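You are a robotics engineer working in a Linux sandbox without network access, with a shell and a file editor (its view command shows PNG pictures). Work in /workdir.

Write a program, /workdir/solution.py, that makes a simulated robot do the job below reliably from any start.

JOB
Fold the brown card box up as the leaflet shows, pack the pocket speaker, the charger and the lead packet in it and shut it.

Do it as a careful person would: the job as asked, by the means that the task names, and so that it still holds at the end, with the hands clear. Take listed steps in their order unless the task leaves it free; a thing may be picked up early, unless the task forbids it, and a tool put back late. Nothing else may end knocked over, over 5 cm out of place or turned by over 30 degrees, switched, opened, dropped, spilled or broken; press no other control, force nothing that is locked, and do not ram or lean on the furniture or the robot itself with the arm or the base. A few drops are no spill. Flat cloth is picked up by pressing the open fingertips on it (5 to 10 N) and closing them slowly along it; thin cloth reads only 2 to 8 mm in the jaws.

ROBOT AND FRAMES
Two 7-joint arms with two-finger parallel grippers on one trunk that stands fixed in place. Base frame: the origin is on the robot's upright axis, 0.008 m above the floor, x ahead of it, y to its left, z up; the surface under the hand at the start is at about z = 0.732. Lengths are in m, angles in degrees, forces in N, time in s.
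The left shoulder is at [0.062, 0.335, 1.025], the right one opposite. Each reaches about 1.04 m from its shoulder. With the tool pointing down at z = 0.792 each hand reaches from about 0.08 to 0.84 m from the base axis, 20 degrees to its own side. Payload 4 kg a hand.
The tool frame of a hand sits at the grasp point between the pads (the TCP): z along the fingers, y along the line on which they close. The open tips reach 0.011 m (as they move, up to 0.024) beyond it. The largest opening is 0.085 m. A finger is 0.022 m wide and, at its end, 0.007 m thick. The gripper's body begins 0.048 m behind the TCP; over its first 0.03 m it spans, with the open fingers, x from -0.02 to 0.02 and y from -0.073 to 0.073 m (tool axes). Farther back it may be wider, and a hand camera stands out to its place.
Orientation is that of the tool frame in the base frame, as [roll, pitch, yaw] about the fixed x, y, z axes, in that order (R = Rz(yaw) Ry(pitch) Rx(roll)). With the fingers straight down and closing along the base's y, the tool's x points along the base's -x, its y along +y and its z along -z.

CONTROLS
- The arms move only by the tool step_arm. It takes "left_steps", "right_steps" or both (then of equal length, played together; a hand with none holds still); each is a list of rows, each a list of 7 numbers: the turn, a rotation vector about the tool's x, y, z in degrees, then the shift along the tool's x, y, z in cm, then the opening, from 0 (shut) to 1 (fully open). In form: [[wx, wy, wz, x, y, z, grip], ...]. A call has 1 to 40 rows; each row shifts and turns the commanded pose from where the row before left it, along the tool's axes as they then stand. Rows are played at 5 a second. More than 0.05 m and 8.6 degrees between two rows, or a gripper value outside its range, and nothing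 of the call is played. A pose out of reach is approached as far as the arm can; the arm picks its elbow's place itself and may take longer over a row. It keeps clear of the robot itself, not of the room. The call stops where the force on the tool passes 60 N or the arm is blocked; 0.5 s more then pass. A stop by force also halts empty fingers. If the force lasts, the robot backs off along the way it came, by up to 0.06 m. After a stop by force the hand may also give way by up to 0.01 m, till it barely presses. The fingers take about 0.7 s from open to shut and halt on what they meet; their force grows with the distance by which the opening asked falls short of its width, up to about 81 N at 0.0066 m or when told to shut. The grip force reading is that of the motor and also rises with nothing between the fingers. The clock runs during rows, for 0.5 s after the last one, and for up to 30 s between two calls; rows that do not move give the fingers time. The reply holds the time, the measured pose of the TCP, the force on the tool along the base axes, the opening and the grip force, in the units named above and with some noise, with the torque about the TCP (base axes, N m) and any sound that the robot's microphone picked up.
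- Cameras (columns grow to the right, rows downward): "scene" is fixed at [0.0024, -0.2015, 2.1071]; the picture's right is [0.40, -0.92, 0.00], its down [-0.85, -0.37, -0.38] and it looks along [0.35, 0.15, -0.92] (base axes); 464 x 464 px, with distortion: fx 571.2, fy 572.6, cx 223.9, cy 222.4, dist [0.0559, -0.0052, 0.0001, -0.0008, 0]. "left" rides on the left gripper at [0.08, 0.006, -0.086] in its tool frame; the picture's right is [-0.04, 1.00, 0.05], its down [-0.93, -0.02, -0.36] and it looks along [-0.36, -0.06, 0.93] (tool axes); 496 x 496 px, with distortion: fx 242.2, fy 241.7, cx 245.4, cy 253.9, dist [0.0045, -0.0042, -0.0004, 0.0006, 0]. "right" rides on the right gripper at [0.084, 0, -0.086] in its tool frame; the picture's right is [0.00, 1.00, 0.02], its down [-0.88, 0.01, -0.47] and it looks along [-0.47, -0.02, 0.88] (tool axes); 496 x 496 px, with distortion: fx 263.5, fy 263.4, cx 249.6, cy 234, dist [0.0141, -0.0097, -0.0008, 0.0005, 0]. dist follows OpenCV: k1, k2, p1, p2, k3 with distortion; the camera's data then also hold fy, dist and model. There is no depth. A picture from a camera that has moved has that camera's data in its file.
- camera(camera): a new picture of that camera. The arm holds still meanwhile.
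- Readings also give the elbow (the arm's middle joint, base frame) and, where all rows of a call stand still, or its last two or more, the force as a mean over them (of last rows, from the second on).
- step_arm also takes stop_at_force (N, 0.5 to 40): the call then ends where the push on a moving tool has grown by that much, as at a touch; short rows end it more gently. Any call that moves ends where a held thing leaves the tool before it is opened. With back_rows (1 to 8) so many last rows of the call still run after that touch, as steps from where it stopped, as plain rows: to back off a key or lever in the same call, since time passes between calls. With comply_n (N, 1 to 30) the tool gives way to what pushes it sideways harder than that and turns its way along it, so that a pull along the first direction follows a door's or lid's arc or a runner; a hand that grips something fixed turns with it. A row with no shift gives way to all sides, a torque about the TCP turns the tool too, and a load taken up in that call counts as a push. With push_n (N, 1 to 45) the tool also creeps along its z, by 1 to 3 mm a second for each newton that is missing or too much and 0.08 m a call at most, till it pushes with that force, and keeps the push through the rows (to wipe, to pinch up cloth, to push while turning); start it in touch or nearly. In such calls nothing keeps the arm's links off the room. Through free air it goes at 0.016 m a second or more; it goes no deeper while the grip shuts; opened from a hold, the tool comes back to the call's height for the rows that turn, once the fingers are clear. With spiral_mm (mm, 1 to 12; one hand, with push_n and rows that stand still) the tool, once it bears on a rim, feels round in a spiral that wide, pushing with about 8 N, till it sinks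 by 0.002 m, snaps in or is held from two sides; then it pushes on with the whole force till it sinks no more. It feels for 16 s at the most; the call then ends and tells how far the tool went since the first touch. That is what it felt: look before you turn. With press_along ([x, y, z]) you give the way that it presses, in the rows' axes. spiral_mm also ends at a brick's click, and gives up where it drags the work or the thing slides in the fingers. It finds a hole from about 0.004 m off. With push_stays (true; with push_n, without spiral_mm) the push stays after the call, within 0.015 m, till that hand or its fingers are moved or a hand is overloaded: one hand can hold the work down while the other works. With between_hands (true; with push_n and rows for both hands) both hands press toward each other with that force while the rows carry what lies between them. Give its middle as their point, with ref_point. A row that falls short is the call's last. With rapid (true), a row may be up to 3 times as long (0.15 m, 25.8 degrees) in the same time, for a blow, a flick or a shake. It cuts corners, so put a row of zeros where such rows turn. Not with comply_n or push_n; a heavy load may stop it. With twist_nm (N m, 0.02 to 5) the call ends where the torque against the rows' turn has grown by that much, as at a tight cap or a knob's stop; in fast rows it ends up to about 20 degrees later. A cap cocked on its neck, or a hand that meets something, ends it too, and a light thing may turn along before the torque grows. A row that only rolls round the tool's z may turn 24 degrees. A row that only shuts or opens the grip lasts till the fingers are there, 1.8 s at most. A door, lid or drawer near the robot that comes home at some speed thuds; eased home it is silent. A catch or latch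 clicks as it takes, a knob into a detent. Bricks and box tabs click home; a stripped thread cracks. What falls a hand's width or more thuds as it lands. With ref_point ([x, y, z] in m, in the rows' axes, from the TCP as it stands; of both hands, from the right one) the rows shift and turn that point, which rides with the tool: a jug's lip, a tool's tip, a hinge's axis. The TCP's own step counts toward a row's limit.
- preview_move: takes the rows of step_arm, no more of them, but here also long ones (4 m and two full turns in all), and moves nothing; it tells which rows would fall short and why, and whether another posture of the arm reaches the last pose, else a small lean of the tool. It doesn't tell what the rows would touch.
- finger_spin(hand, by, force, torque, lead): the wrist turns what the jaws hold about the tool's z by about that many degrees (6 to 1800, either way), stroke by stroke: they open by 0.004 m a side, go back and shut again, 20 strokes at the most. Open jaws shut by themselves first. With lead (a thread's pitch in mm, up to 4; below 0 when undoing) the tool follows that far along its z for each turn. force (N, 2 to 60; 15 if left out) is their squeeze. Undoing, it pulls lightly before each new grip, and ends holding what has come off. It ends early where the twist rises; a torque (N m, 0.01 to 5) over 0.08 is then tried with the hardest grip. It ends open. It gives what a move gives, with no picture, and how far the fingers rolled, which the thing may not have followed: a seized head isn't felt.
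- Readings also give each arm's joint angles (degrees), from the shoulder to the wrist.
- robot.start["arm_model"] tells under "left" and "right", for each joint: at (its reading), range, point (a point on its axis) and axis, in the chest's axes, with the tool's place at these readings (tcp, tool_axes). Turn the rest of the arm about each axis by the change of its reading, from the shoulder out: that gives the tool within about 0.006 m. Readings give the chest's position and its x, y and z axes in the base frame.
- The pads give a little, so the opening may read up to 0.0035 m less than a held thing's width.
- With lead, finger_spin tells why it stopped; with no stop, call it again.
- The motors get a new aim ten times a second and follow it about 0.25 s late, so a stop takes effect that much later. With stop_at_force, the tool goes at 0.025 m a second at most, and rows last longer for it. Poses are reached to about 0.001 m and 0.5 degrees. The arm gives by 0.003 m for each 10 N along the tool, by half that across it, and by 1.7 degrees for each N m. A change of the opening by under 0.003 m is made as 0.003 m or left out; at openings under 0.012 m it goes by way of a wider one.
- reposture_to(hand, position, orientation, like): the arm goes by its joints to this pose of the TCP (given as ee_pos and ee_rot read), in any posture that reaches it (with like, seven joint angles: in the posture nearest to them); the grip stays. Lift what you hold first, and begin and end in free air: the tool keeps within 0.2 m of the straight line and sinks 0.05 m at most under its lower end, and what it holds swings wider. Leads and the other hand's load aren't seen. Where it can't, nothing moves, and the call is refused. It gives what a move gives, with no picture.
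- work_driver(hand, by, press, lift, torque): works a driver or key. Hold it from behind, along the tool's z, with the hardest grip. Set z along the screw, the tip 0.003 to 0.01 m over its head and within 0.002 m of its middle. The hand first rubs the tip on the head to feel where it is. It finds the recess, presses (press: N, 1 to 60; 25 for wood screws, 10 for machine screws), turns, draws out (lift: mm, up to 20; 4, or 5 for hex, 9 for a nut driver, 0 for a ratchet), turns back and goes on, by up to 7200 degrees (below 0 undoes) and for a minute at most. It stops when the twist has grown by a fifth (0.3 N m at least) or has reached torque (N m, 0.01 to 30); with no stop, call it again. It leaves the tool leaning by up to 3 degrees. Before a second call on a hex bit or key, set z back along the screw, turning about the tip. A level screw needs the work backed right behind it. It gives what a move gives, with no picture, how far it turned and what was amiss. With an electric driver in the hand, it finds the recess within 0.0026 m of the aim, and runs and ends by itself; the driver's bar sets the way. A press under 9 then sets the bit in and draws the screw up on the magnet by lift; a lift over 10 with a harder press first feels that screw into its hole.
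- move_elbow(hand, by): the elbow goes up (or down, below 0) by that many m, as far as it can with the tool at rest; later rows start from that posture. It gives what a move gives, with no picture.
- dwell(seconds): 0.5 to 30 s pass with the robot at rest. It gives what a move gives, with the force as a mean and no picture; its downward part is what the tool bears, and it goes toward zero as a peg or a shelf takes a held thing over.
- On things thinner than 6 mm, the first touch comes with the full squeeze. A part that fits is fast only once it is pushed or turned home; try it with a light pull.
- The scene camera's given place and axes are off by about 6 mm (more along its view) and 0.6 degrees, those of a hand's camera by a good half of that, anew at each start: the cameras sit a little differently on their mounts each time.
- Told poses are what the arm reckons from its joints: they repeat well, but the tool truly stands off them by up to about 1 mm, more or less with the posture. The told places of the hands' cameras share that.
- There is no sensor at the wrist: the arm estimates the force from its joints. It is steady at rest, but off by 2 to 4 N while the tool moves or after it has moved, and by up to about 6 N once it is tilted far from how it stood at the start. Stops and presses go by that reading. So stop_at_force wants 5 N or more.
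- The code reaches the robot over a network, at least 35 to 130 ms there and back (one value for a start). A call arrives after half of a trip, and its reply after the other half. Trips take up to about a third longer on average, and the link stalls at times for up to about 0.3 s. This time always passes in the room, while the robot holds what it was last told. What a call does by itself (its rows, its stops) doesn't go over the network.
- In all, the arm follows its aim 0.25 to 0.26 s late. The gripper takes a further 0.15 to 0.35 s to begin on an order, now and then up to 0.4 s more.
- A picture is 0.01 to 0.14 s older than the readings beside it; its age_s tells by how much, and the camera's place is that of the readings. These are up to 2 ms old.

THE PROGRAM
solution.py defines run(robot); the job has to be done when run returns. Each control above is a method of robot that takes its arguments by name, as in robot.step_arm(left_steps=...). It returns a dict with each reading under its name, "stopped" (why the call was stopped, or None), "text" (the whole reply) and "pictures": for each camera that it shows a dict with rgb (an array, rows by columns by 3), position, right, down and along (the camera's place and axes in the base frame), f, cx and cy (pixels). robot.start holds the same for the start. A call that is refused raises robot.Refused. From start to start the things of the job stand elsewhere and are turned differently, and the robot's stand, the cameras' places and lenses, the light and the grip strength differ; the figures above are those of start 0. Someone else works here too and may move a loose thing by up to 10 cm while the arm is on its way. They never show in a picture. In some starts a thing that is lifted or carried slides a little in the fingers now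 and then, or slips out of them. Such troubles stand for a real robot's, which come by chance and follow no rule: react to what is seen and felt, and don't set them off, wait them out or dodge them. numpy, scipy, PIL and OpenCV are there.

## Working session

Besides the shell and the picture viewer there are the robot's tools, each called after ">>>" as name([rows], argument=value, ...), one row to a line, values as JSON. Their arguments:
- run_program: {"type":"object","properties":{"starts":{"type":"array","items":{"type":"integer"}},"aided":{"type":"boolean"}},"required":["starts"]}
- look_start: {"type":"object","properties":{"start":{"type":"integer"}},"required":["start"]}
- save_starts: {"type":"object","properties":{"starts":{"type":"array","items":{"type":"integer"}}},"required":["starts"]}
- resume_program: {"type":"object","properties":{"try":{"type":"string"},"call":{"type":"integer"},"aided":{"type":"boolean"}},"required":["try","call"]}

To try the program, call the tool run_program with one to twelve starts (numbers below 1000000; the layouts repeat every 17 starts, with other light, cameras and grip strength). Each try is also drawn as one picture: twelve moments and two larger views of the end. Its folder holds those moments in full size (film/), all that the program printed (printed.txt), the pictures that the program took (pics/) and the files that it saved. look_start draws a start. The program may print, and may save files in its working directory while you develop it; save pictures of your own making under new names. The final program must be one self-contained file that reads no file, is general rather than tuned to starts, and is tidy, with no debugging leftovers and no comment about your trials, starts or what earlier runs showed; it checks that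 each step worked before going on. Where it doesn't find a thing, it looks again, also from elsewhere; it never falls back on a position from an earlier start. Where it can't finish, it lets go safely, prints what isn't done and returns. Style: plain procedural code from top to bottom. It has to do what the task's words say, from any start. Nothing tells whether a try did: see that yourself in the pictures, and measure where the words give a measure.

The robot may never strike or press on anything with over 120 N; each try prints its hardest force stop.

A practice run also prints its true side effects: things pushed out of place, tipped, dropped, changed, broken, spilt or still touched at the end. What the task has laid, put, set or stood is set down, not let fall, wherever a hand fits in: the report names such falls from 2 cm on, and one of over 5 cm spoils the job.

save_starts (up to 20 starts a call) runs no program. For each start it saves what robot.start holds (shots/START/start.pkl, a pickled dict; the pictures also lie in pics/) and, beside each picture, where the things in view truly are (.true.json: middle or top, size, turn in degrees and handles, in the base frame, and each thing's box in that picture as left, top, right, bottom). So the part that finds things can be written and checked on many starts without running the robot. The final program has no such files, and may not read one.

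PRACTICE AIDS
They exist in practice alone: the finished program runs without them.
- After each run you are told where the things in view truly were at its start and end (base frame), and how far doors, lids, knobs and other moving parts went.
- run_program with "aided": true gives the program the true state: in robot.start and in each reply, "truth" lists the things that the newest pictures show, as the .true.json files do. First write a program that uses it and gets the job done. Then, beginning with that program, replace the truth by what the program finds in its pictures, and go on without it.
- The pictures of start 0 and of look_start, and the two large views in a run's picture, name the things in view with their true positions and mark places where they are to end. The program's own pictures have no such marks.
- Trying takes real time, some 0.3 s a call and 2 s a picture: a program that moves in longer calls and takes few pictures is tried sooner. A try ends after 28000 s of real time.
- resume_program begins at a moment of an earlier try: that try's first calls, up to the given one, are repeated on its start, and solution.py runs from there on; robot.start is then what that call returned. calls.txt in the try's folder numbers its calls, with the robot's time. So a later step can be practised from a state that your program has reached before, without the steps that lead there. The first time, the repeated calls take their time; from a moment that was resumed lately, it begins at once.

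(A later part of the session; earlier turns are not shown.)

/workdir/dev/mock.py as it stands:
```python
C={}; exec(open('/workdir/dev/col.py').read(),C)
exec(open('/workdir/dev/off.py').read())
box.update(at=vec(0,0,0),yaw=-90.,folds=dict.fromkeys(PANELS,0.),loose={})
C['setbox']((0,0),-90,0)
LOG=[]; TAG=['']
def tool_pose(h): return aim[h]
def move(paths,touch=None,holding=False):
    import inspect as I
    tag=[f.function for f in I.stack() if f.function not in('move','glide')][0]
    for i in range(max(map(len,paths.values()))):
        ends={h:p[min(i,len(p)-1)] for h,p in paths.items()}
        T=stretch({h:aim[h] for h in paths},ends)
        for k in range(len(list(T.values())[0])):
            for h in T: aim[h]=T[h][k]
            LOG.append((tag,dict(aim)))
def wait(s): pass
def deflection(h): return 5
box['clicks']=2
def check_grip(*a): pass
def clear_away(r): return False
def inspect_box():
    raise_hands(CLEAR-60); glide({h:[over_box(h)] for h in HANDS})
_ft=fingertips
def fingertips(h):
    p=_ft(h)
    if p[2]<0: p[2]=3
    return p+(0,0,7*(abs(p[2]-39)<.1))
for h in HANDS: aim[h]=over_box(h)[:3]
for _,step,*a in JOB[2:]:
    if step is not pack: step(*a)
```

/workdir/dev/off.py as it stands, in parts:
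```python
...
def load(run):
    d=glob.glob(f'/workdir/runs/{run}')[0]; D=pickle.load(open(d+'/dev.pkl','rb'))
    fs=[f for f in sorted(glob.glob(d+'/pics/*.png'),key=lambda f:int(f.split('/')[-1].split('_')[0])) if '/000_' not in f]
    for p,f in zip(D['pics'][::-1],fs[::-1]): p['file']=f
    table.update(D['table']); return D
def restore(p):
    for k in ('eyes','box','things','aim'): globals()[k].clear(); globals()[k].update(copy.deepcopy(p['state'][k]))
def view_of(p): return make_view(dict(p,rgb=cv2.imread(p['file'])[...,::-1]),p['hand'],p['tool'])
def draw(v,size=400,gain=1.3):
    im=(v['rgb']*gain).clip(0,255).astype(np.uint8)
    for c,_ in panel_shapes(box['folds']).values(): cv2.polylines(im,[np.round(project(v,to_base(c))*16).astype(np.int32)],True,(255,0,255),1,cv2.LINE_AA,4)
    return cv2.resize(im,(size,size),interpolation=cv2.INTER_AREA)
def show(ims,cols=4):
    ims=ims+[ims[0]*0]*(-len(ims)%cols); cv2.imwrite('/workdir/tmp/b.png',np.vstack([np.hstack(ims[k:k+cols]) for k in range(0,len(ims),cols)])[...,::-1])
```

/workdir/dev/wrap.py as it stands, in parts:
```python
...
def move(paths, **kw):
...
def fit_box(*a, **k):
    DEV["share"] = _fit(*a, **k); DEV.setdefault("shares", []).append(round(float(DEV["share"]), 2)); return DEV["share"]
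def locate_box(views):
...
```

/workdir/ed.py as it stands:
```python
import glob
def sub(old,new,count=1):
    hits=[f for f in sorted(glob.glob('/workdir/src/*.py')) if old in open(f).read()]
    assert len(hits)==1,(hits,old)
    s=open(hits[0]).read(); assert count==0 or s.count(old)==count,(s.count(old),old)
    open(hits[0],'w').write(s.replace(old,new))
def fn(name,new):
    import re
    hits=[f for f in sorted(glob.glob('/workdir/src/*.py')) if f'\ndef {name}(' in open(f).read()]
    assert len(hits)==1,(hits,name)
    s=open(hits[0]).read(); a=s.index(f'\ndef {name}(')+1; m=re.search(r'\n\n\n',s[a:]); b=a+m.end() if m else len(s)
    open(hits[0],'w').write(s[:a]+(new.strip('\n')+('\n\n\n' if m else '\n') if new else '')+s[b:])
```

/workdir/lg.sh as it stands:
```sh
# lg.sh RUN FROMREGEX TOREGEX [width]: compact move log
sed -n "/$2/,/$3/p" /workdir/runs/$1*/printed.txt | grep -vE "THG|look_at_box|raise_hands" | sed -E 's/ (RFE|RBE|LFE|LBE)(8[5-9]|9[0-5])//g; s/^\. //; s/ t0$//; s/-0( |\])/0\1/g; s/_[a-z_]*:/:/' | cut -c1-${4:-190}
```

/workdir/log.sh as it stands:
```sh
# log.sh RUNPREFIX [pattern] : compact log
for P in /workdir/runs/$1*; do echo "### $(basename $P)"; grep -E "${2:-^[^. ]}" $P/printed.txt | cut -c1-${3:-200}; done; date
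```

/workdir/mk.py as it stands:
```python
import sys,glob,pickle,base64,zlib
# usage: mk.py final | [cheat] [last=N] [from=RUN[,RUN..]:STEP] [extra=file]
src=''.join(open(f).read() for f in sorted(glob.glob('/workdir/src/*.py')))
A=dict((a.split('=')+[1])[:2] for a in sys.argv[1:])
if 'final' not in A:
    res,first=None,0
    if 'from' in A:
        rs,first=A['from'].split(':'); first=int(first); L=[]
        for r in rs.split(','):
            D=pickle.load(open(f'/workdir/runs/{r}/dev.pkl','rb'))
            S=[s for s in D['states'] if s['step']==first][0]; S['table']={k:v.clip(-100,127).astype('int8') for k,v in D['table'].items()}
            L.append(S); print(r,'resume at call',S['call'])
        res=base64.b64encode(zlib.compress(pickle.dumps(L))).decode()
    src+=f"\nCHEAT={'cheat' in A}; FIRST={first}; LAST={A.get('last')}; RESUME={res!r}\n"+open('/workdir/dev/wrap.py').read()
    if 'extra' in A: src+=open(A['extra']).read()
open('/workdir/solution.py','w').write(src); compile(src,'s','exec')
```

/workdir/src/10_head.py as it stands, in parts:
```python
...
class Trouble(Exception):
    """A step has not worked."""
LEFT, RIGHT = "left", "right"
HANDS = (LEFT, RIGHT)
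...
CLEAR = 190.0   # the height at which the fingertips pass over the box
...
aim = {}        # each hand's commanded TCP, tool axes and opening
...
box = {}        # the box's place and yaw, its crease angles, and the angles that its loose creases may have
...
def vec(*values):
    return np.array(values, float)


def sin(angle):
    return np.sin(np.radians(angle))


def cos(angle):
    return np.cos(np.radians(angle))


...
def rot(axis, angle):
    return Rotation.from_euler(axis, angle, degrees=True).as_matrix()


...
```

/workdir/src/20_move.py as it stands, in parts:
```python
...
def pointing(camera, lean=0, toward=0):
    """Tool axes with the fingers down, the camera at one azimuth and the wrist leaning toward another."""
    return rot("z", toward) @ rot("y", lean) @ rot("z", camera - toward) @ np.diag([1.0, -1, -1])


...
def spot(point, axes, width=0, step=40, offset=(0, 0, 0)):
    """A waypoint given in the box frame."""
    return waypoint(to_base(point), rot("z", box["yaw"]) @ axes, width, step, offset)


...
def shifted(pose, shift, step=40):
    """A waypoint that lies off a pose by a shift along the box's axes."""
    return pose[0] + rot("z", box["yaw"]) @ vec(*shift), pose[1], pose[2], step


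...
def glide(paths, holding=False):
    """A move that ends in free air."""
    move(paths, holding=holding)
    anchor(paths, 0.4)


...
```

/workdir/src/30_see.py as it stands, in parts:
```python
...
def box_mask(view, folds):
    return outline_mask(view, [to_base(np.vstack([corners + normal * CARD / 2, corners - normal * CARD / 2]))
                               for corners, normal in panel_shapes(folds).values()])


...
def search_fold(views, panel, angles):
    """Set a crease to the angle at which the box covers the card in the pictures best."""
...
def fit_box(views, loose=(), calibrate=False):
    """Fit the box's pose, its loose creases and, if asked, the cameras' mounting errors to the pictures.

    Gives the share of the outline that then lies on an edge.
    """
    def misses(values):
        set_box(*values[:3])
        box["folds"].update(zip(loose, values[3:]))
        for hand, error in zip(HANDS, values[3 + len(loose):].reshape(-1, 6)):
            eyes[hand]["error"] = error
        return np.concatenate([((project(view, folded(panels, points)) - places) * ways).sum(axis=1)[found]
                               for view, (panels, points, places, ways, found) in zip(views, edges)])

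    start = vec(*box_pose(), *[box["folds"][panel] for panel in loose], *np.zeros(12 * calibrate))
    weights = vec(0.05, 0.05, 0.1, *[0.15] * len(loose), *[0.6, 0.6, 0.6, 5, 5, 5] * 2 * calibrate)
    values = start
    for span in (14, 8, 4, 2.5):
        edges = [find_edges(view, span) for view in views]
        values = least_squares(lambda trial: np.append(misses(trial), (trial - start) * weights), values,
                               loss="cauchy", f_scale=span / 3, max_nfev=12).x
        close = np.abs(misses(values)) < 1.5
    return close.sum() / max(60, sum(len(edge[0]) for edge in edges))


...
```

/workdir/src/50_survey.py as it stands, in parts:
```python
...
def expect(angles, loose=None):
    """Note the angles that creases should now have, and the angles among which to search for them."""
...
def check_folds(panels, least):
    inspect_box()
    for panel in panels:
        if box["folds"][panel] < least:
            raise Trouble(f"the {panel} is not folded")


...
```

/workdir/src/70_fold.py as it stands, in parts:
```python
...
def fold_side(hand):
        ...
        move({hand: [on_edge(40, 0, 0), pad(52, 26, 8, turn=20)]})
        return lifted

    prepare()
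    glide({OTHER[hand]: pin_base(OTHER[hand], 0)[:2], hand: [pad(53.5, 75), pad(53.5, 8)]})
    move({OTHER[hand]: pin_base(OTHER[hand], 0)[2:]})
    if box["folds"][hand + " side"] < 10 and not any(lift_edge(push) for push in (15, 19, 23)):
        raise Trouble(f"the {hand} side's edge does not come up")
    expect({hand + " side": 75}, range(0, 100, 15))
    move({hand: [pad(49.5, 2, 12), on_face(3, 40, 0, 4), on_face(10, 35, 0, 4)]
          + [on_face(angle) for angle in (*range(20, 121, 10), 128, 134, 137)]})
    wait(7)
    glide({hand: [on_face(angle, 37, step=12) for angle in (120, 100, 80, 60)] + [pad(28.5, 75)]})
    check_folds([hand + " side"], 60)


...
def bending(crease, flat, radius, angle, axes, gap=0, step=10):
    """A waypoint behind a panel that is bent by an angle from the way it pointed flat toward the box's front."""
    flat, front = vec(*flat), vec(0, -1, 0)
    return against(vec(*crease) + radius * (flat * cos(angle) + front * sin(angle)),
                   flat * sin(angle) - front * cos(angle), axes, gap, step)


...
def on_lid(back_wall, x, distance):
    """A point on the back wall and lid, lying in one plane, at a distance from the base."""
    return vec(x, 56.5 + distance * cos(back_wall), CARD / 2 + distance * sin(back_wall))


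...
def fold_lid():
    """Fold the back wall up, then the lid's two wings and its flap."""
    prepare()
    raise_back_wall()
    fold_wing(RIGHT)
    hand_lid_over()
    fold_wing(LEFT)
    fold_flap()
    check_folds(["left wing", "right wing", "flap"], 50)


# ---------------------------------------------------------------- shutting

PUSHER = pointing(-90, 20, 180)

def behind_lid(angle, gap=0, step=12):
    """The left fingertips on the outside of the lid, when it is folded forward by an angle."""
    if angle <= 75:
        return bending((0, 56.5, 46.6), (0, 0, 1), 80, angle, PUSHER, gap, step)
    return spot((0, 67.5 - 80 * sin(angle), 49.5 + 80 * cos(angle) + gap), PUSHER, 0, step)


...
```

```bash
cd /workdir && ./lg.sh 049 "step 2" "step 4" 170 | head -40; ./log.sh 049 '^(>>|[a-z]|St|CH|Tr|END)' 170
```

```text
== step 2 fold_side ('right',) call 54 t=102
LOC 57 [0.92] 563 76 277 err[0.1 -1.2 0.1 0.1] t0  0.1s
58 105 fold:1074 L[0 0 14] e[0 0 0] F[-1 1 3] w0.0/38 R[150 1 9] e[1 -1 -1] F[1 -1 -2] w0.0/26 |  err[0.1 -1.2 0.1 0.1]
59 107 fold:1075 L[0 0 7] e[0 0 -17] F[-7 -4 30] w0.0/37 |  err[0.1 -1.2 0.1 0.1]
60 111 lift:1063 R[143 4 0] e[-12 0 -1] F[15 -2 6] w0.0/26 |  err[0.1 -1.2 0.1 0.1]
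61 117 lift:1066 R[123 2 25] e[1 1 1] F[1 -1 -1] w0.0/26 | RS7 err[0.1 -1.2 0.1 0.1]
63 121 lift:1070 R[150 2 27] e[1 1 -1] F[1 -1 -1] w0.0/26 | RS7 err[0.7 -0.2 0.1 0.1]
64 126 lift:1063 R[141 3 1] e[-13 0 -2] F[17 0 3] w0.0/26 | RS7 err[-1.2 0.1 0.1 0.1]
65 131 lift:1066 R[129 4 27] e[-8 0 -2] F[11 0 3] w0.0/26 | RS44 err[-1.2 0.1 0.1 0.1]
67 136 lift:1070 R[151 1 27] e[0 2 -1] F[0 0 0] w0.0/26 | RS22 err[1.8 1.1 0.1 0.1]
68 141 fold:1079 R[73 -2 24] e[-1 2 -2] F[2 -2 3] w0.0/37 | RS135 RFE-2 RBE-2 err[1.8 1.1 0.1 0.1]
70 151 fold:1082 R[126 -3 75] e[0 3 0] F[0 -1 -1] w0.0/26 | RS80 RFE-1 RBE-1 err[1.8 1.1 0.1 0.1]
LOC 74 [0.78] 565 79 277 err[0.7 -1.5 0.1 0.2] t0 RS19/80 0.2s
CHEAT right side
== step 3 fold_side ('left',) call 74 t=155
LOC 77 [0.91] 565 79 277 err[0.4 -1.3 0.1 0.2] t0 RS82/80 0.2s
78 158 fold:1074 R[-1 0 14] e[0 0 0] F[-1 -2 0] w0.0/38 L[-150 0 8] e[-1 0 0] F[1 1 2] w0.0/38 | RS80 RFE-1 RBE-1 err[0.4 -1.3 0.1 0.2]
79 160 fold:1075 R[-1 1 7] e[1 -1 -17] F[5 -9 24] w0.0/37 | RS80 RFE-1 RBE-1 err[0.4 -1.3 0.1 0.2]
80 164 lift:1063 L[-138 4 0] e[7 0 -1] F[-12 1 5] w0.0/38 | RS79 RFE-1 RBE-1 err[5.6 0.1 0.1 0.2]
81 170 lift:1066 L[-123 3 26] e[0 1 -1] F[-2 -1 3] w0.0/38 | RS79 RFE-1 RBE-1 err[5.6 0.1 0.1 0.2]
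83 174 lift:1070 L[-149 3 26] e[-1 1 0] F[0 0 2] w0.0/38 | RS79 RFE-1 RBE-1 err[0.2 1.1 0.1 0.2]
84 178 lift:1063 L[-139 4 0] e[11 0 -1] F[-15 -1 9] w0.0/38 | RS79 RFE-1 RBE-1 err[4.3 1.6 0.1 0.2]
85 184 lift:1066 L[-121 1 24] e[0 3 1] F[-1 1 1] w0.0/38 | RS79 RFE-1 RBE-1 LS6 err[5.3 1.4 0.1 1.2]
87 188 lift:1070 L[-150 1 26] e[0 3 0] F[-1 1 2] w0.0/38 | RS79 RFE-1 RBE-1 LS6 err[0.4 1.4 0.1 1.2]
88 193 lift:1063 L[-134 2 0] e[11 2 -1] F[-14 0 6] w0.0/38 | RS79 RFE-1 RBE-1 LS6 err[8.6 2.5 0.1 1.2]
89 198 lift:1066 L[-125 2 24] e[6 2 0] F[-6 2 5] w0.0/38 | RS79 RFE-1 RBE-1 LS40 err[8.6 2.5 0.1 1.2]
91 202 lift:1070 L[-151 1 27] e[1 3 -1] F[2 1 1] w0.0/38 | RS79 RFE-1 RBE-1 LS18 err[-0.6 2.5 0.1 1.2]
92 207 fold:1079 L[-73 -3 23] e[1 3 -1] F[-2 3 6] w0.0/37 | RS79 RFE-1 RBE-1 LS135 LFE-1 LBE-1 err[-0.6 2.5 0.1 1.2]
94 217 fold:1082 L[-127 -3 75] e[1 3 0] F[0 2 2] w0.0/38 | RS79 RFE-1 RBE-1 LS79 LFE-1 LBE-1 err[-0.6 2.5 0.1 1.2]
LOC 98 [0.88] 572 61 278 err[0.3 -1.6 0.1 -0.1] t0 RS82/79 LS84/79 0.2s
== step 4 fold_ears ('right',) call 98 t=221
### 049_start8
CHEAT right side
CHEAT left side
>> 157 ['heard: click, click']
the lead packet is not between the fingers; trying again
>> 358 ['heard: thud, thud, thud']
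CHEAT pose
CHEAT back wall
CHEAT lid
the back wall is not folded; trying again
CHEAT pose
>> 366 ['left hand out of reach, approached as far as the arm can: row 11 (row 11: the arm would meet the other arm; short by 0.008 m and 2.0 degrees)', 'right hand out o
a pose is out of reach; trying again
CHEAT pose
>> 371 ['right hand out of reach, approached as far as the arm can: row 9 (row 9: the arm would meet the other arm; short by 0.008 m and 8.0 degrees)']
Stopped, as a pose is out of reach. Not done: shutting the box
END 373 t=798 FW89 WT86 IW93 BW20 LID70 FLA59 RS89 RFE90 RBE89 RW91 LS89 LFE90 LBE88 LW91 err[0.0 0.0 -675.9 0.0] t155
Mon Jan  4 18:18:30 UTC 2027
```

```bash
cd /workdir && ./lg.sh 049 "step 11" "trying" 220 | sed -E 's/ (FW|WT|IW|RS|LS)[0-9]+//g'; grep -B1 "CHEAT left" runs/049*/printed.txt | cut -c1-200; grep -B22 "not between" runs/049*/printed.txt | sed -E 's/^\. ([0-9]+) [0-9]+ ([a-z]+)[a-z_]*:[0-9]+ [LR]\[[^]]*\] e\[[^]]*\] F\[[^]]*\] (w[0-9.\/]+).*/\3/' | cut -c1-100 | tr '\n' ' '
```

```text
== step 11 shut_box () call 336 t=697
LOC 339 [0.92] 575 59 277 err[0.7 -0.4 0.1 -0.4] t0 BW28/28 FLA71/68 RW92/93 LW93/91 0.3s
341 708 swing:1351 R[87 -48 57] e[1 1 1] F[0 -3 -2] w0.0/38 L[-1 218 54] e[1 0 0] F[-1 2 3] w0.0/37 | BW28 FLA68 RW93 LW91 err[0.7 -0.4 0.1 -0.4]
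342 710 swing:1353 R[88 -46 47] e[0 0 -8] F[4 -6 14] w0.0/36 | BW28 FLA68 RW93 LW91 err[0.7 -0.4 0.1 -0.4]
343 714 swing:1356 L[-1 69 128] e[1 1 0] F[0 2 3] w0.0/37 | BW85 LID7 FLA68 RW92 LW91 err[0.7 -0.4 0.1 0.6]
344 718 swing:1357 L[3 -5 84] e[1 0 -1] F[0 3 4] w0.0/37 | BW91 LID63 FLA68 RW92 LW91 err[-0.6 -2.3 0.1 1.6]
345 721 tuck:1365 R[20 -78 85] e[0 1 1] F[-1 -2 0] w0.0/38 | BW90 LID64 FLA68 RW92 LW91 err[-0.6 -2.3 0.1 1.6]
346 723 tuck:1367 R[20 -61 69] e[0 0 0] F[-2 -4 0] w0.0/38 | BW89 LID66 FLA85 RW92 LW91 err[-0.4 -1.3 0.1 1.6]
347 726 tuck:1368 L[14 68 30] e[1 1 0] F[0 2 3] w0.0/37 | BW61 LID42 FLA90 RW92 LW91 err[-3.2 -22.1 0.1 -4.4]
348 727 tuck:1370 R[21 -55 64] e[0 0 1] F[0 -3 0] w0.0/37 | BW61 LID42 FLA90 RW92 LW91 err[-3.2 -22.1 0.1 -4.4]
349 728 tuck:1370 R[22 -51 61] e[0 0 0] F[-1 -1 -1] w0.0/37 | BW61 LID42 FLA90 RW92 LW91 err[-3.2 -22.1 0.1 -4.4]
350 728 tuck:1370 R[22 -50 55] e[0 -1 1] F[1 -1 -1] w0.0/37 | BW61 LID42 FLA90 RW92 LW91 err[-3.2 -22.1 0.1 -4.4]
351 730 tuck:1370 R[23 -51 46] e[0 0 1] F[1 -2 -1] w0.0/38 | BW61 LID42 FLA90 RW92 LW91 err[-3.2 -22.1 0.1 -4.4]
352 733 tuck:1371 L[3 -7 75] e[2 -4 -4] F[0 6 8] w0.0/38 | BW26 LID65 FLA62 RW92 LW91 err[6.7 -117.1 0.1 10.6]
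353 736 tuck:1372 R[142 -71 96] e[1 0 1] F[1 -4 -2] w0.0/37 | BW25 LID66 FLA59 RW91 LW91 err[8.3 -120.4 0.1 11.6]
354 738 shut:1379 L[0 -12 55] e[0 -1 -5] F[-1 2 11] w0.0/37 | LID90 FLA59 RW91 LW91 err[5.1 -129.0 0.1 10.6]
356 747 shut:1381 L[-1 -13 70] e[1 0 0] F[0 3 2] w0.0/37 | BW20 LID69 FLA59 RW91 LW91 err[5.1 -129.0 0.1 10.6]
>> 358 ['heard: thud, thud, thud']
LOC 361 [0.0, 0.0, 0.0] 575 59 277 err[156.4 -20.6 -675.9 -146.4] t155 BW88/20 LID92/70 FLA85/59 0.7s
CHEAT pose
CHEAT back wall
CHEAT lid
the back wall is not folded; trying again
LOC 130 [0.77] 575 61 278 err[0.9 -1.7 0.1 0.0] t0 RS77/73 LS21/73 LFE89/90 LBE91/89 0.3s
CHEAT left side
w84.0/0 THG 290 | lea 685 374 36x64 e 0.2 2.3 l0.8 a-1 w84.0/0 THG 292 | lea 685 373 34x61 e 0.9 4.8 l-1.6 a-0 w74.1/0 w74.1/0 w66.0/0 w65.1/0 w63.9/0 w62.0/0 w61.1/0 w60.1/0 w58.0/0 w57.3/0 w56.1/0 w53.9/0 w53.3/0 w52.4/0 w50.5/0 w49.3/0 w48.4/0 w47.1/0 the lead packet is not between the fingers; trying again 
```

View /workdir/runs/049_start8/film.png

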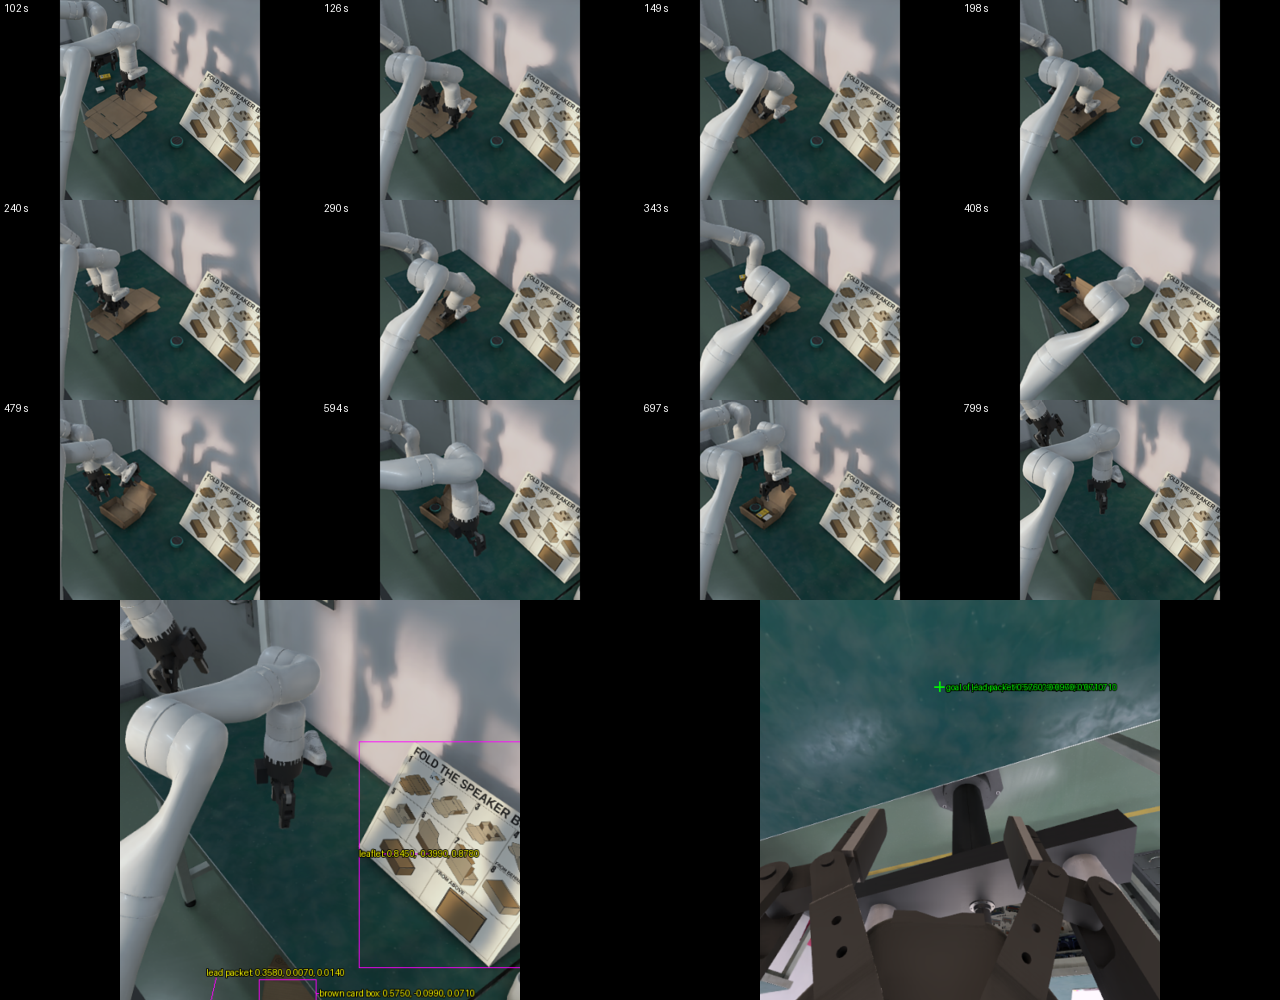

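```bash
cd /workdir && cat dev/off.py; grep -E "^THG (28|29|31|32)" runs/049*/printed.txt | cut -c1-160; grep -E "^. (29[1-5]) " runs/049*/printed.txt | cut -c1-90; python3 - <<'E'
import sys; sys.path.insert(0,'dev')
import pickle,glob
D=pickle.load(open('runs/049_start8/dev.pkl','rb'))
print([(p['call'],p['truth']['lead packet']['centre'],p['truth']['lead packet']['yaw']) for p in D['pics'] if 285<p['call']<330])
print(sorted(glob.glob('runs/049_start8/pics/*png'))[:4])
E
```

```text
import pickle,glob,time,sys
for f in sorted(glob.glob('/workdir/src/*.py')): exec(compile(open(f).read(),f,'exec'))
np.set_printoptions(suppress=True,precision=2,linewidth=200)
def survey_data(f):
    D=pickle.load(open(f,'rb'))
    for h in HANDS: eyes[h]=dict(gain=None,error=np.zeros(6))
    V={}
    for p in D['pics']: V.setdefault(p['tag'],[]).append(make_view(p,p['hand'],(*p['tool'],85)))
    box.update(at=vec(0,0,np.mean(D['z'])),yaw=0,folds=dict.fromkeys(PANELS,0.),loose={})
    return D,V
SV=sorted(glob.glob('/workdir/runs/*/survey.pkl'))
def calibrated(f):
    D,V=survey_data(f); c=pickle.load(open('/workdir/tmp/cal.pkl','rb'))[f]; box.update(at=c[0]['at'],yaw=c[0]['yaw'])
    for h in HANDS: eyes[h]['error']=c[1][h]
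    return D,V
import copy
def load(run):
    d=glob.glob(f'/workdir/runs/{run}')[0]; D=pickle.load(open(d+'/dev.pkl','rb'))
    fs=[f for f in sorted(glob.glob(d+'/pics/*.png'),key=lambda f:int(f.split('/')[-1].split('_')[0])) if '/000_' not in f]
    for p,f in zip(D['pics'][::-1],fs[::-1]): p['file']=f
    table.update(D['table']); return D
def restore(p):
    for k in ('eyes','box','things','aim'): globals()[k].clear(); globals()[k].update(copy.deepcopy(p['state'][k]))
def view_of(p): return make_view(dict(p,rgb=cv2.imread(p['file'])[...,::-1]),p['hand'],p['tool'])
def draw(v,size=400,gain=1.3):
    im=(v['rgb']*gain).clip(0,255).astype(np.uint8)
    for c,_ in panel_shapes(box['folds']).values(): cv2.polylines(im,[np.round(project(v,to_base(c))*16).astype(np.int32)],True,(255,0,255),1,cv2.LINE_AA,4)
    return cv2.resize(im,(size,size),interpolation=cv2.INTER_AREA)
def show(ims,cols=4):
    ims=ims+[ims[0]*0]*(-len(ims)%cols); cv2.imwrite('/workdir/tmp/b.png',np.vstack([np.hstack(ims[k:k+cols]) for k in range(0,len(ims),cols)])[...,::-1])
THG 284 | cha 585 11 30x49 e -0.1 5.1 l4.6 a1
THG 287 | cha 585 10 31x49 e 0.0 4.4 l4.6 a1
THG 290 | lea 685 374 36x64 e 0.2 2.3 l0.8 a-1
THG 292 | lea 685 373 34x61 e 0.9 4.8 l-1.6 a-0
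THG 315 | lea 662 276 37x64 e -0.2 0.2 l0.5 a-0 | cha 585 11 30x49 e -0.2 5.3 l5.3 a-2
THG 318 | lea 662 278 36x64 e 0.5 2.0 l0.8 a-0
THG 320 | lea 664 279 35x62 e 1.6 2.6 l-1.0 a1
. 291 617 hover_over:877 L[-299 150 55] e[1 -1 -1] F[-0 -1 4] w84.0/0 | FW89 WT86 IW93 BW2
. 293 619 pick_up:893 L[-297 149 31] e[-0 -0 1] F[1 1 2] w74.1/0 | FW89 WT86 IW93 BW28 FLA
. 294 620 pick_up:894 L[-297 148 7] e[0 1 -0] F[2 -1 1] w74.1/0 | FW89 WT86 IW93 BW28 FLA6
. 295 622 pick_up:902 L[-296 149 8] e[-1 0 -1] F[3 0 2] w66.0/0 | FW89 WT86 IW93 BW28 FLA6
[(286, [0.685, 0.372, 0.754], -112.0), (287, [0.685, 0.372, 0.754], -112.0), (290, [0.685, 0.372, 0.754], -112.0), (292, [0.684, 0.368, 0.754], -112.0), (314, [0.662, 0.276, 0.754], -119.0), (315, [0.662, 0.276, 0.754], -119.0), (318, [0.662, 0.276, 0.754], -119.0), (320, [0.662, 0.276, 0.754], -119.0)]
['runs/049_start8/pics/072_right.png', 'runs/049_start8/pics/074_left.png', 'runs/049_start8/pics/075_right.png', 'runs/049_start8/pics/097_left.png']
```

```bash
cd /workdir && cat > tmp/t11.py <<'E'
exec(open('/workdir/dev/off.py').read())
ims=[]
for run,calls in (('049_start8',(73,74)),('045_start11',None)):
    D=load(run); P=[p for p in D['pics'] if p['call'] in calls] if calls else D['pics'][-2:]
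    restore(P[-1]); V=[view_of(p) for p in P]; print(box['loose'].keys(), locate_box(V), {k:round(box['folds'][k]) for k in box['loose']}, fit_box(V))
    for v in V: ims+=[draw(v,330), cv2.resize(np.dstack([(v['card']+1)*120]*3).astype(np.uint8),(330,330))]
show(ims)
E
python3 tmp/t11.py
```

```text
dict_keys(['right side']) True {'right side': 19} 0.7783171521035599
dict_keys(['back wall', 'lid']) True {'back wall': 87, 'lid': 43} 0.7830188679245284
```

View /workdir/tmp/b.png

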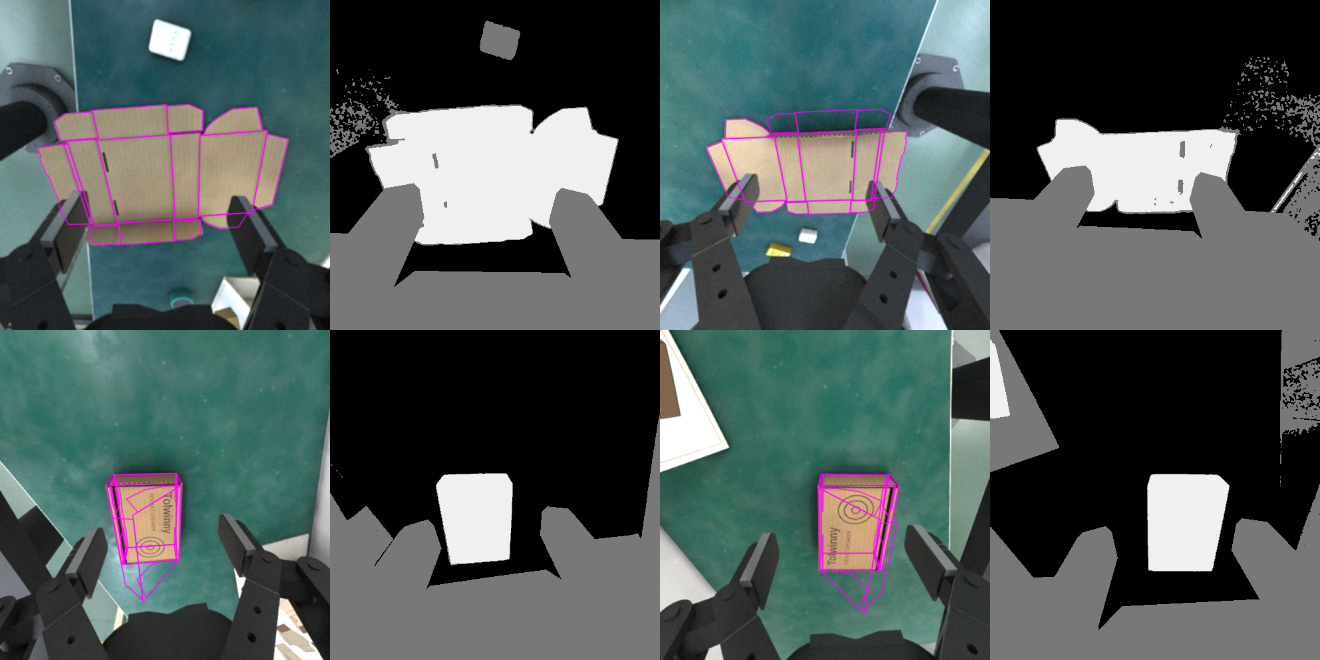

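```bash
cd /workdir && cat > tmp/t11.py <<'E'
exec(open('/workdir/dev/off.py').read())
for run,calls in (('049_start8',(73,74)),('045_start11',None)):
    D=load(run); P=[p for p in D['pics'] if p['call'] in calls] if calls else D['pics'][-2:]
    restore(P[-1]); V=[view_of(p) for p in P]
    for panel,angles in box['loose'].items():
        print(panel,[(a,[int((lambda c:c.sum()-0.5*(c==0).sum())(v['card'][box_mask(v,{**box['folds'],panel:a})&~v['fingers']])/100) for v in V]) for a in angles])
        search_fold(V,panel,angles); print(box['folds'][panel])
    print(fit_box(V,list(box['loose'])),{k:round(box['folds'][k]) for k in box['loose']})
E
python3 tmp/t11.py
```

```text
right side [(0, [515, 186]), (15, [525, 190]), (30, [522, 200]), (45, [518, 214]), (60, [519, 233]), (75, [523, 247]), (90, [524, 247])]
90.0
0.7783171521035599 {'right side': 19}
back wall [(20, [88, 87]), (30, [87, 90]), (40, [89, 96]), (50, [94, 106]), (60, [101, 118]), (70, [111, 131]), (80, [122, 146]), (90, [129, 152])]
90.0
lid [(20, [115, 117]), (30, [112, 112]), (40, [110, 110]), (50, [109, 116]), (60, [112, 127]), (70, [121, 141]), (80, [126, 148]), (90, [129, 152])]
90.0
0.7803234501347709 {'back wall': 87, 'lid': 43}
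```

```bash
cd /workdir && cat > tmp/e1.py <<'E'
from ed import *
sub('''    values = start
    for span''','''    leeway = vec(*[np.inf] * 3, *[12] * len(loose), *[np.inf] * 12 * calibrate)
    values = start
    for span''')
sub('''                               loss="cauchy", f_scale=span / 3, max_nfev=12).x''','''                               bounds=(start - leeway, start + leeway), loss="cauchy", f_scale=span / 3, max_nfev=12).x''')
sub('expect({hand + " side": 75}, range(0, 100, 15))','expect({hand + " side": 75}, range(0, 91, 10))')
s=open('src/70_fold.py').read()
s=s[:s.index('PUSHER = pointing')]+'''def behind_lid(back_wall, lid, gap=0, rise=0, step=12):
    """The left fingertips on the outside of the lid, at given angles of the back wall and the lid."""
    hinge, tilt, axes = on_lid(back_wall, -20, 45.1) + (0, 0, rise), back_wall + lid - 90, pointing(-90, 22, 180)
    if tilt < 0:
        return spot(hinge + (0, 13 + gap - 103 * sin(tilt), 103 * cos(tilt) - 22), axes, 0, step)
    if tilt <= 75:
        return bending(hinge, (0, 0, 1), 80, tilt, axes, gap, step)
    return spot(hinge + (0, 11 - 80 * sin(tilt), 3 + gap + 80 * cos(tilt)), axes, 0, step)


def swing_lid():
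    """Push the lid up and most of the way over, with the right hand pressing on a front corner."""
    def on_corner(z, step=40):
        return spot((88, -47, z), pointing(0, 22), 0, step)

    start, lid = box["folds"]["back wall"], box["folds"]["lid"]
    glide({RIGHT: [on_corner(130), on_corner(58)],
           LEFT: [spot((-130, 80, 200), pointing(-90, 22, 180)), behind_lid(start, lid, 18, 100, 40),
                  behind_lid(start, lid, 18, 5, 30)]})
    move({RIGHT: [on_corner(37, 4)]})
    if fingertips(RIGHT)[2] < 43:
        raise Trouble("the right hand has missed the corner")
    expect({"back wall": 45, "lid": 40}, range(0, 91, 10))
    move({LEFT: [behind_lid(angle, lid, -5 * (angle + lid < 55)) for angle in np.linspace(start, 90, 9)]
          + [behind_lid(90, angle) for angle in np.linspace(lid, 65, 8)[1:]]})
    wait(3)
    glide({RIGHT: [spot((98, -55, 68), pointing(0, 22), 0, 8), spot((115, -50, 125), pointing(0, 15, -45), 38)]})


def tuck_flap():
    """Bend the flap in behind the front wall between the right fingers, with the left hand as a stop behind the box."""
    def over_crease(lid, flap, radius, gap=0, step=4):
        crease = vec(30, 57.5 - 103.1 * sin(lid), 46.6 + 103.1 * cos(lid))
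        lean = np.degrees(np.arcsin((1.5 + radius * sin(flap) - 1.5 * cos(flap)) / 38)) + lid - 90
        return spot(crease + rot("x", lid + flap) @ vec(0, 1.5, radius), pointing(0, lean, -90), 38, step, (0, 19, gap))

    def behind_box(y, z, step=30):
        return spot((30, y + 11, z), pointing(-90, 30, 180), 0, step)

    glide({RIGHT: [over_crease(65, 60, 26, 40, 30), over_crease(65, 60, 26, 8, 12)]})
    move({RIGHT: [over_crease(65, 70, 26)]})
    glide({LEFT: [behind_lid(90, 65, 15, step=4), shifted(behind_box(75, 100), (-40, 0, 0)), behind_box(75, 30)]})
    move({LEFT: [behind_box(56, 30, 4)]})
    move({RIGHT: [over_crease(65, 90, 26), over_crease(65, 114, 26), over_crease(65, 114, 26)]})
    move({RIGHT: [over_crease(69, 114, 24), over_crease(73, 110, 20)]})
    move({RIGHT: [over_crease(77, 85, 15)]})
    move({LEFT: [behind_box(72, 34, 6), shifted(behind_box(72, 100), (-40, 0, 0)), behind_lid(90, 75, 18, step=30),
                 behind_lid(90, 77, step=5)]})
    glide({RIGHT: [over_crease(77, 85, 15, 35, 8), spot((150, -50, 130), pointing(0, 15), 38)]})


def shut_box():
    """Swing the lid over, tuck its flap in and press it down."""
    inspect_box()
    if box["folds"]["back wall"] + box["folds"]["lid"] < 160:
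        swing_lid()
        tuck_flap()
    else:
        glide({RIGHT: [spot((150, -50, CLEAR), pointing(0, 15))], LEFT: [behind_lid(90, 70, 10, step=30)]})
    move({LEFT: [behind_lid(90, angle, step=4) for angle in (80, 85, 90)]})
    wait(8)
    glide({LEFT: [behind_lid(90, 90, 20, step=3)]})
    expect({"flap": 85, "left wing": 90, "right wing": 90})
    expect({"back wall": 88, "lid": 92}, range(0, 91, 10))
    wait(3)
    check_folds(["back wall", "lid"], 80)


'''
open('src/70_fold.py','w').write(s)
sub('''    check_folds(["left wing", "right wing", "flap"], 50)
''','''    check_folds(["left wing", "right wing", "flap"], 50)
    expect({"left wing": 90, "right wing": 90, "flap": 68})
''')
E
PYTHONPATH=. python3 tmp/e1.py; cat tmp/t7.py | head -30; python3 tmp/t7.py 2>&1 | tail -8; python3 tmp/t11.py | grep '^0'
```

```text
exec(open('dev/mock.py').read())
im=np.full((700,1000),400.); worst={}
for tag,A in LOG[::2]:
    H={h:C['place'](A[h]) for h in HANDS}; P=np.vstack([v for h in HANDS for v in H[h].values()]); P=P[(abs(P[:,0])<499)&(abs(P[:,1])<349)]
    np.minimum.at(im,((350-P[:,1]).astype(int),(P[:,0]+500).astype(int)),P[:,2])
    g=C['gaps'](H[LEFT],H[RIGHT],25)
    if g:
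        d=int(g.split()[0].split(':')[1]); worst[tag]=min(worst.get(tag,(99,'')),(d,g))
print(*worst.items(),sep='\n'); print(len(LOG)/5)
im=ndimage.minimum_filter(im,7); o=cv2.applyColorMap((im.clip(0,300)/300*255).astype(np.uint8),cv2.COLORMAP_JET)
for P in (HAND_ROOM,FINGER_ROOM): cv2.polylines(o,[(np.array(P)*(1,-1)+(500,350)).astype(np.int32)],True,(255,255,255))
o[50::100]=0;o[:,::100]=0
cv2.imwrite('tmp/b.png',o)
    ~~~~^^^^^^^^^^^^^^^^^^^^^^^^^^^^
  File "<string>", line 30, in <module>
  File "/workdir/src/70_fold.py", line 400, in shut_box
    swing_lid()
    ~~~~~~~~~^^
  File "/workdir/src/70_fold.py", line 366, in swing_lid
    raise Trouble("the right hand has missed the corner")
Trouble: the right hand has missed the corner
0.9195906432748538 {'right side': 82}
0.8607442977190877 {'back wall': 87, 'lid': 89}
```

```bash
cd /workdir && cat dev/mock.py | cut -c1-220
```

```text
C={}; exec(open('/workdir/dev/col.py').read(),C)
exec(open('/workdir/dev/off.py').read())
box.update(at=vec(0,0,0),yaw=-90.,folds=dict.fromkeys(PANELS,0.),loose={})
C['setbox']((0,0),-90,0)
LOG=[]; TAG=['']
def tool_pose(h): return aim[h]
def move(paths,touch=None,holding=False):
    import inspect as I
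    tag=[f.function for f in I.stack() if f.function not in('move','glide')][0]
    for i in range(max(map(len,paths.values()))):
        ends={h:p[min(i,len(p)-1)] for h,p in paths.items()}
        T=stretch({h:aim[h] for h in paths},ends)
        for k in range(len(list(T.values())[0])):
            for h in T: aim[h]=T[h][k]
            LOG.append((tag,dict(aim)))
def wait(s): pass
def deflection(h): return 5
box['clicks']=2
def check_grip(*a): pass
def clear_away(r): return False
def inspect_box():
    raise_hands(CLEAR-60); glide({h:[over_box(h)] for h in HANDS})
_ft=fingertips
def fingertips(h):
    p=_ft(h)
    if p[2]<0: p[2]=3
    return p+(0,0,7*(abs(p[2]-39)<.1))
for h in HANDS: aim[h]=over_box(h)[:3]
for _,step,*a in JOB[2:]:
    if step is not pack: step(*a)
```

```bash
cd /workdir && sed -i 's/7\*(abs(p\[2\]-39)<.1)/9*(abs(p[2]-37)<.1)/' dev/mock.py; python3 tmp/t7.py 2>&1 | tail -8; python3 mk.py cheat from=049_start8,045_start11:11; head -3 runs/049_start8/calls.txt; tail -1 runs/049_start8/calls.txt
```

```text
('raise_front_wall', (16, 'link+/link-:16'))
('roll_inner_wall', (24, 'link+/link-:24'))
('tuck_flap', (1, 'link-/palm:1 palm/block:4 link-/cyl:6 cam/block:7 cyl/block:7'))
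216.4
049_start8 resume at call 336
045_start11 resume at call 349
1 1.0 s step_arm
2 8.5 s reposture_to
3 16.0 s reposture_to
373 798.5 s step_arm
```

```bash
cd /workdir && cat > tmp/t12.py <<'E'
exec(open('dev/mock.py').read())
for k,(tag,A) in enumerate(LOG):
    if tag!=sys.argv[1] or k%3: continue
    H={h:C['place'](A[h]) for h in HANDS}; g=C['gaps'](H[LEFT],H[RIGHT],22)
    if g:
        aim.update(A); print(k,_ft(LEFT).round(),_ft(RIGHT).round(),g[:50])
E
python3 tmp/t12.py tuck_flap
```

```text
975 [-16.  -4.  83.] [ 30. -48. 120.] link-/link-:7 vis/block:7 link-/spring-:11 cam/blo
978 [-16.  -4.  83.] [ 30. -41.  88.] link-/palm:6 link-/link-:7 cam/block:8 cyl/block:1
981 [-16.  -4.  83.] [ 30. -37.  78.] cam/block:7 link-/link-:7 link-/palm:8 cyl/block:1
984 [-16.   1.  94.] [ 30. -37.  78.] cam/block:7 link-/link-:8 link-/palm:17 vis/cyl:18
987 [-12.  58.  99.] [ 30. -37.  78.] cam/block:15
993 [30. 78. 30.] [ 30. -37.  78.] cam/spring-:10 cam/link-:16
996 [30. 67. 30.] [ 30. -37.  78.] cam/spring-:10 cam/link-:16
999 [30. 67. 30.] [ 30. -28.  73.] cam/spring-:10 cam/link-:16 cam/palm:19 vis/palm:2
1002 [30. 67. 30.] [ 30. -20.  70.] cam/spring-:10 cam/palm:13 cam/block:16 cam/link-:
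1005 [30. 67. 30.] [ 30. -21.  65.] cam/spring-:10 cam/palm:11 cam/block:12 cam/link-:
1008 [30. 67. 30.] [ 30. -30.  60.] cam/block:8 cam/palm:9 cam/spring-:10 cam/cyl:14 c
1011 [30. 83. 34.] [ 30. -30.  60.] cam/spring-:10 cam/block:13 cam/link-:16 cam/palm:
1014 [-12.  53.  96.] [ 30. -30.  60.] cam/block:13
1017 [-16.  -7.  84.] [ 30. -30.  60.] link-/palm:1 palm/block:2 link-/cyl:5 cyl/block:6 
1020 [-19. -10.  72.] [ 30. -30.  60.] palm/block:1 link-/cyl:3 link-/palm:4 cyl/block:6 
1023 [-20. -10.  68.] [ 30. -33.  74.] palm/block:2 link-/palm:5 cyl/block:8 link-/block:
1026 [-20. -10.  68.] [ 30. -38.  94.] link-/spring-:7 palm/block:9 link-/link-:12 vis/bl
```

```bash
cd /workdir && cat > tmp/e1.py <<'E'
from ed import *
sub('on_lid(back_wall, -20, 45.1) + (0, 0, rise), back_wall + lid - 90, pointing(-90, 22, 180)','on_lid(back_wall, -32, 45.1) + (0, 0, rise), back_wall + lid - 90, pointing(-90, 28, 180)')
sub('pointing(-90, 22, 180)','pointing(-90, 28, 180)')
sub('crease = vec(30, 57.5','crease = vec(35, 57.5')
sub('spot((30, y + 11, z), pointing(-90, 30, 180), 0, step)','spot((35, y + 11, z), pointing(-90, 40, 180), 0, step)')
sub('(-40, 0, 0))','(-55, 0, 0))',2)
E
PYTHONPATH=. python3 tmp/e1.py; python3 tmp/t12.py tuck_flap; python3 mk.py cheat from=049_start8,045_start11:11
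```

```text
1005 [35. 67. 30.] [ 35. -20.  68.] vis/block:21
1008 [35. 67. 30.] [ 35. -27.  61.] vis/block:22
1020 [-29.  -8.  80.] [ 35. -30.  60.] link-/block:7 palm/block:21
1023 [-32. -10.  68.] [ 35. -30.  60.] link-/block:5
1026 [-32. -10.  68.] [ 35. -35.  81.] link-/block:16
049_start8 resume at call 336
045_start11 resume at call 349
```

```bash
cd /workdir && sed -i 's/on_lid(back_wall, -32, 45.1)/on_lid(back_wall, -37, 45.1)/' src/70_fold.py; python3 tmp/t12.py tuck_flap; python3 mk.py cheat from=049_start8,045_start11:11
```

```text
1005 [35. 67. 30.] [ 35. -20.  68.] vis/block:21
1008 [35. 67. 30.] [ 35. -27.  61.] vis/block:22
1020 [-34.  -8.  80.] [ 35. -30.  60.] link-/block:9
1023 [-37. -10.  68.] [ 35. -30.  60.] link-/block:8
1026 [-37. -10.  68.] [ 35. -35.  81.] link-/block:19
049_start8 resume at call 336
045_start11 resume at call 349
```

>>> resume_program(try="049_start8", call=336, aided=true)

```text
start 8: the program ran to its end; ended at 818 s after 40 calls; force stops 0; side effects: charger on the floor; lead packet on the floor; pocket speaker is still touched; picture: runs/050_start8/film.png
truly, at the start (base frame, m): brown card box middle [0.632, 0.033, 0.747], turned -98.0 degrees; pocket speaker middle [0.669, -0.266, 0.757], turned 41.0 degrees; brown card box inside top [0.634, 0.032, 0.749], turned -98.0 degrees; charger middle [0.6, 0.292, 0.755], turned -102.0 degrees; lead packet middle [0.738, 0.21, 0.754], turned -112.0 degrees; brown card box left front ear middle [0.565, 0.151, 0.747], turned to -0.0 degrees (shut 90.0, open 0.0); brown card box right front ear middle [0.537, -0.065, 0.747], turned to -0.0 degrees (shut 90.0, open 0.0); brown card box left side middle [0.646, 0.141, 0.747], turned to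 0.0 degrees (shut 90.0, open 0.0); brown card box right side middle [0.618, -0.076, 0.747], turned to 0.0 degrees (shut 90.0, open 0.0); brown card box inner wall middle [0.503, 0.05, 0.747], turned to 0.0 degrees (shut 90.0, open 0.0); brown card box wall top middle [0.528, 0.046, 0.747], turned to -0.0 degrees (shut 90.0, open 0.0); brown card box front wall middle [0.553, 0.043, 0.747], turned to -0.0 degrees (shut 90.0, open 0.0); brown card box right back ear middle [0.696, -0.086, 0.747], turned to 0.0 degrees (shut 90.0, open 0.0); brown card box left back ear middle [0.724, 0.13, 0.747], turned to 0.0 degrees (shut 90.0, open 0.0)
truly, at the end (base frame, m): brown card box middle [0.379, 0.319, 0.068], turned 161.0 degrees; pocket speaker middle [0.173, -0.023, 0.073], turned 150.0 degrees; brown card box inside top [0.38, 0.321, 0.067], turned 161.0 degrees; charger middle [0.217, -0.392, 0.015], turned 43.0 degrees; lead packet middle [0.248, -0.178, 0.014], turned -179.0 degrees
truly, parts that move: brown card box left front ear turns from 90 (shut) to 0 (open) degrees: -0 at the start, -1.8 to 154.4 on the way, 89.6 at the end; brown card box right front ear turns from 90 (shut) to 0 (open) degrees: -0 at the start, -2.1 to 154.3 on the way, 89.6 at the end; brown card box left side turns from 90 (shut) to 0 (open) degrees: 0 at the start, 0 to 135.2 on the way, 89.1 at the end; brown card box right side turns from 90 (shut) to 0 (open) degrees: 0 at the start, 0 to 135.4 on the way, 88.9 at the end; brown card box inner wall turns from 90 (shut) to 0 (open) degrees: 0 at the start, -6.2 to 108.9 on the way, 93.3 at the end; brown card box wall top turns from 90 (shut) to 0 (open) degrees: -0 at the start, -0 to 96.9 on the way, 85.8 at the end; brown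 card box front wall turns from 90 (shut) to 0 (open) degrees: -0 at the start, -0 to 90.7 on the way, 89.4 at the end; brown card box right back ear turns from 90 (shut) to 0 (open) degrees: 0 at the start, -2 to 152.5 on the way, 84.7 at the end
```

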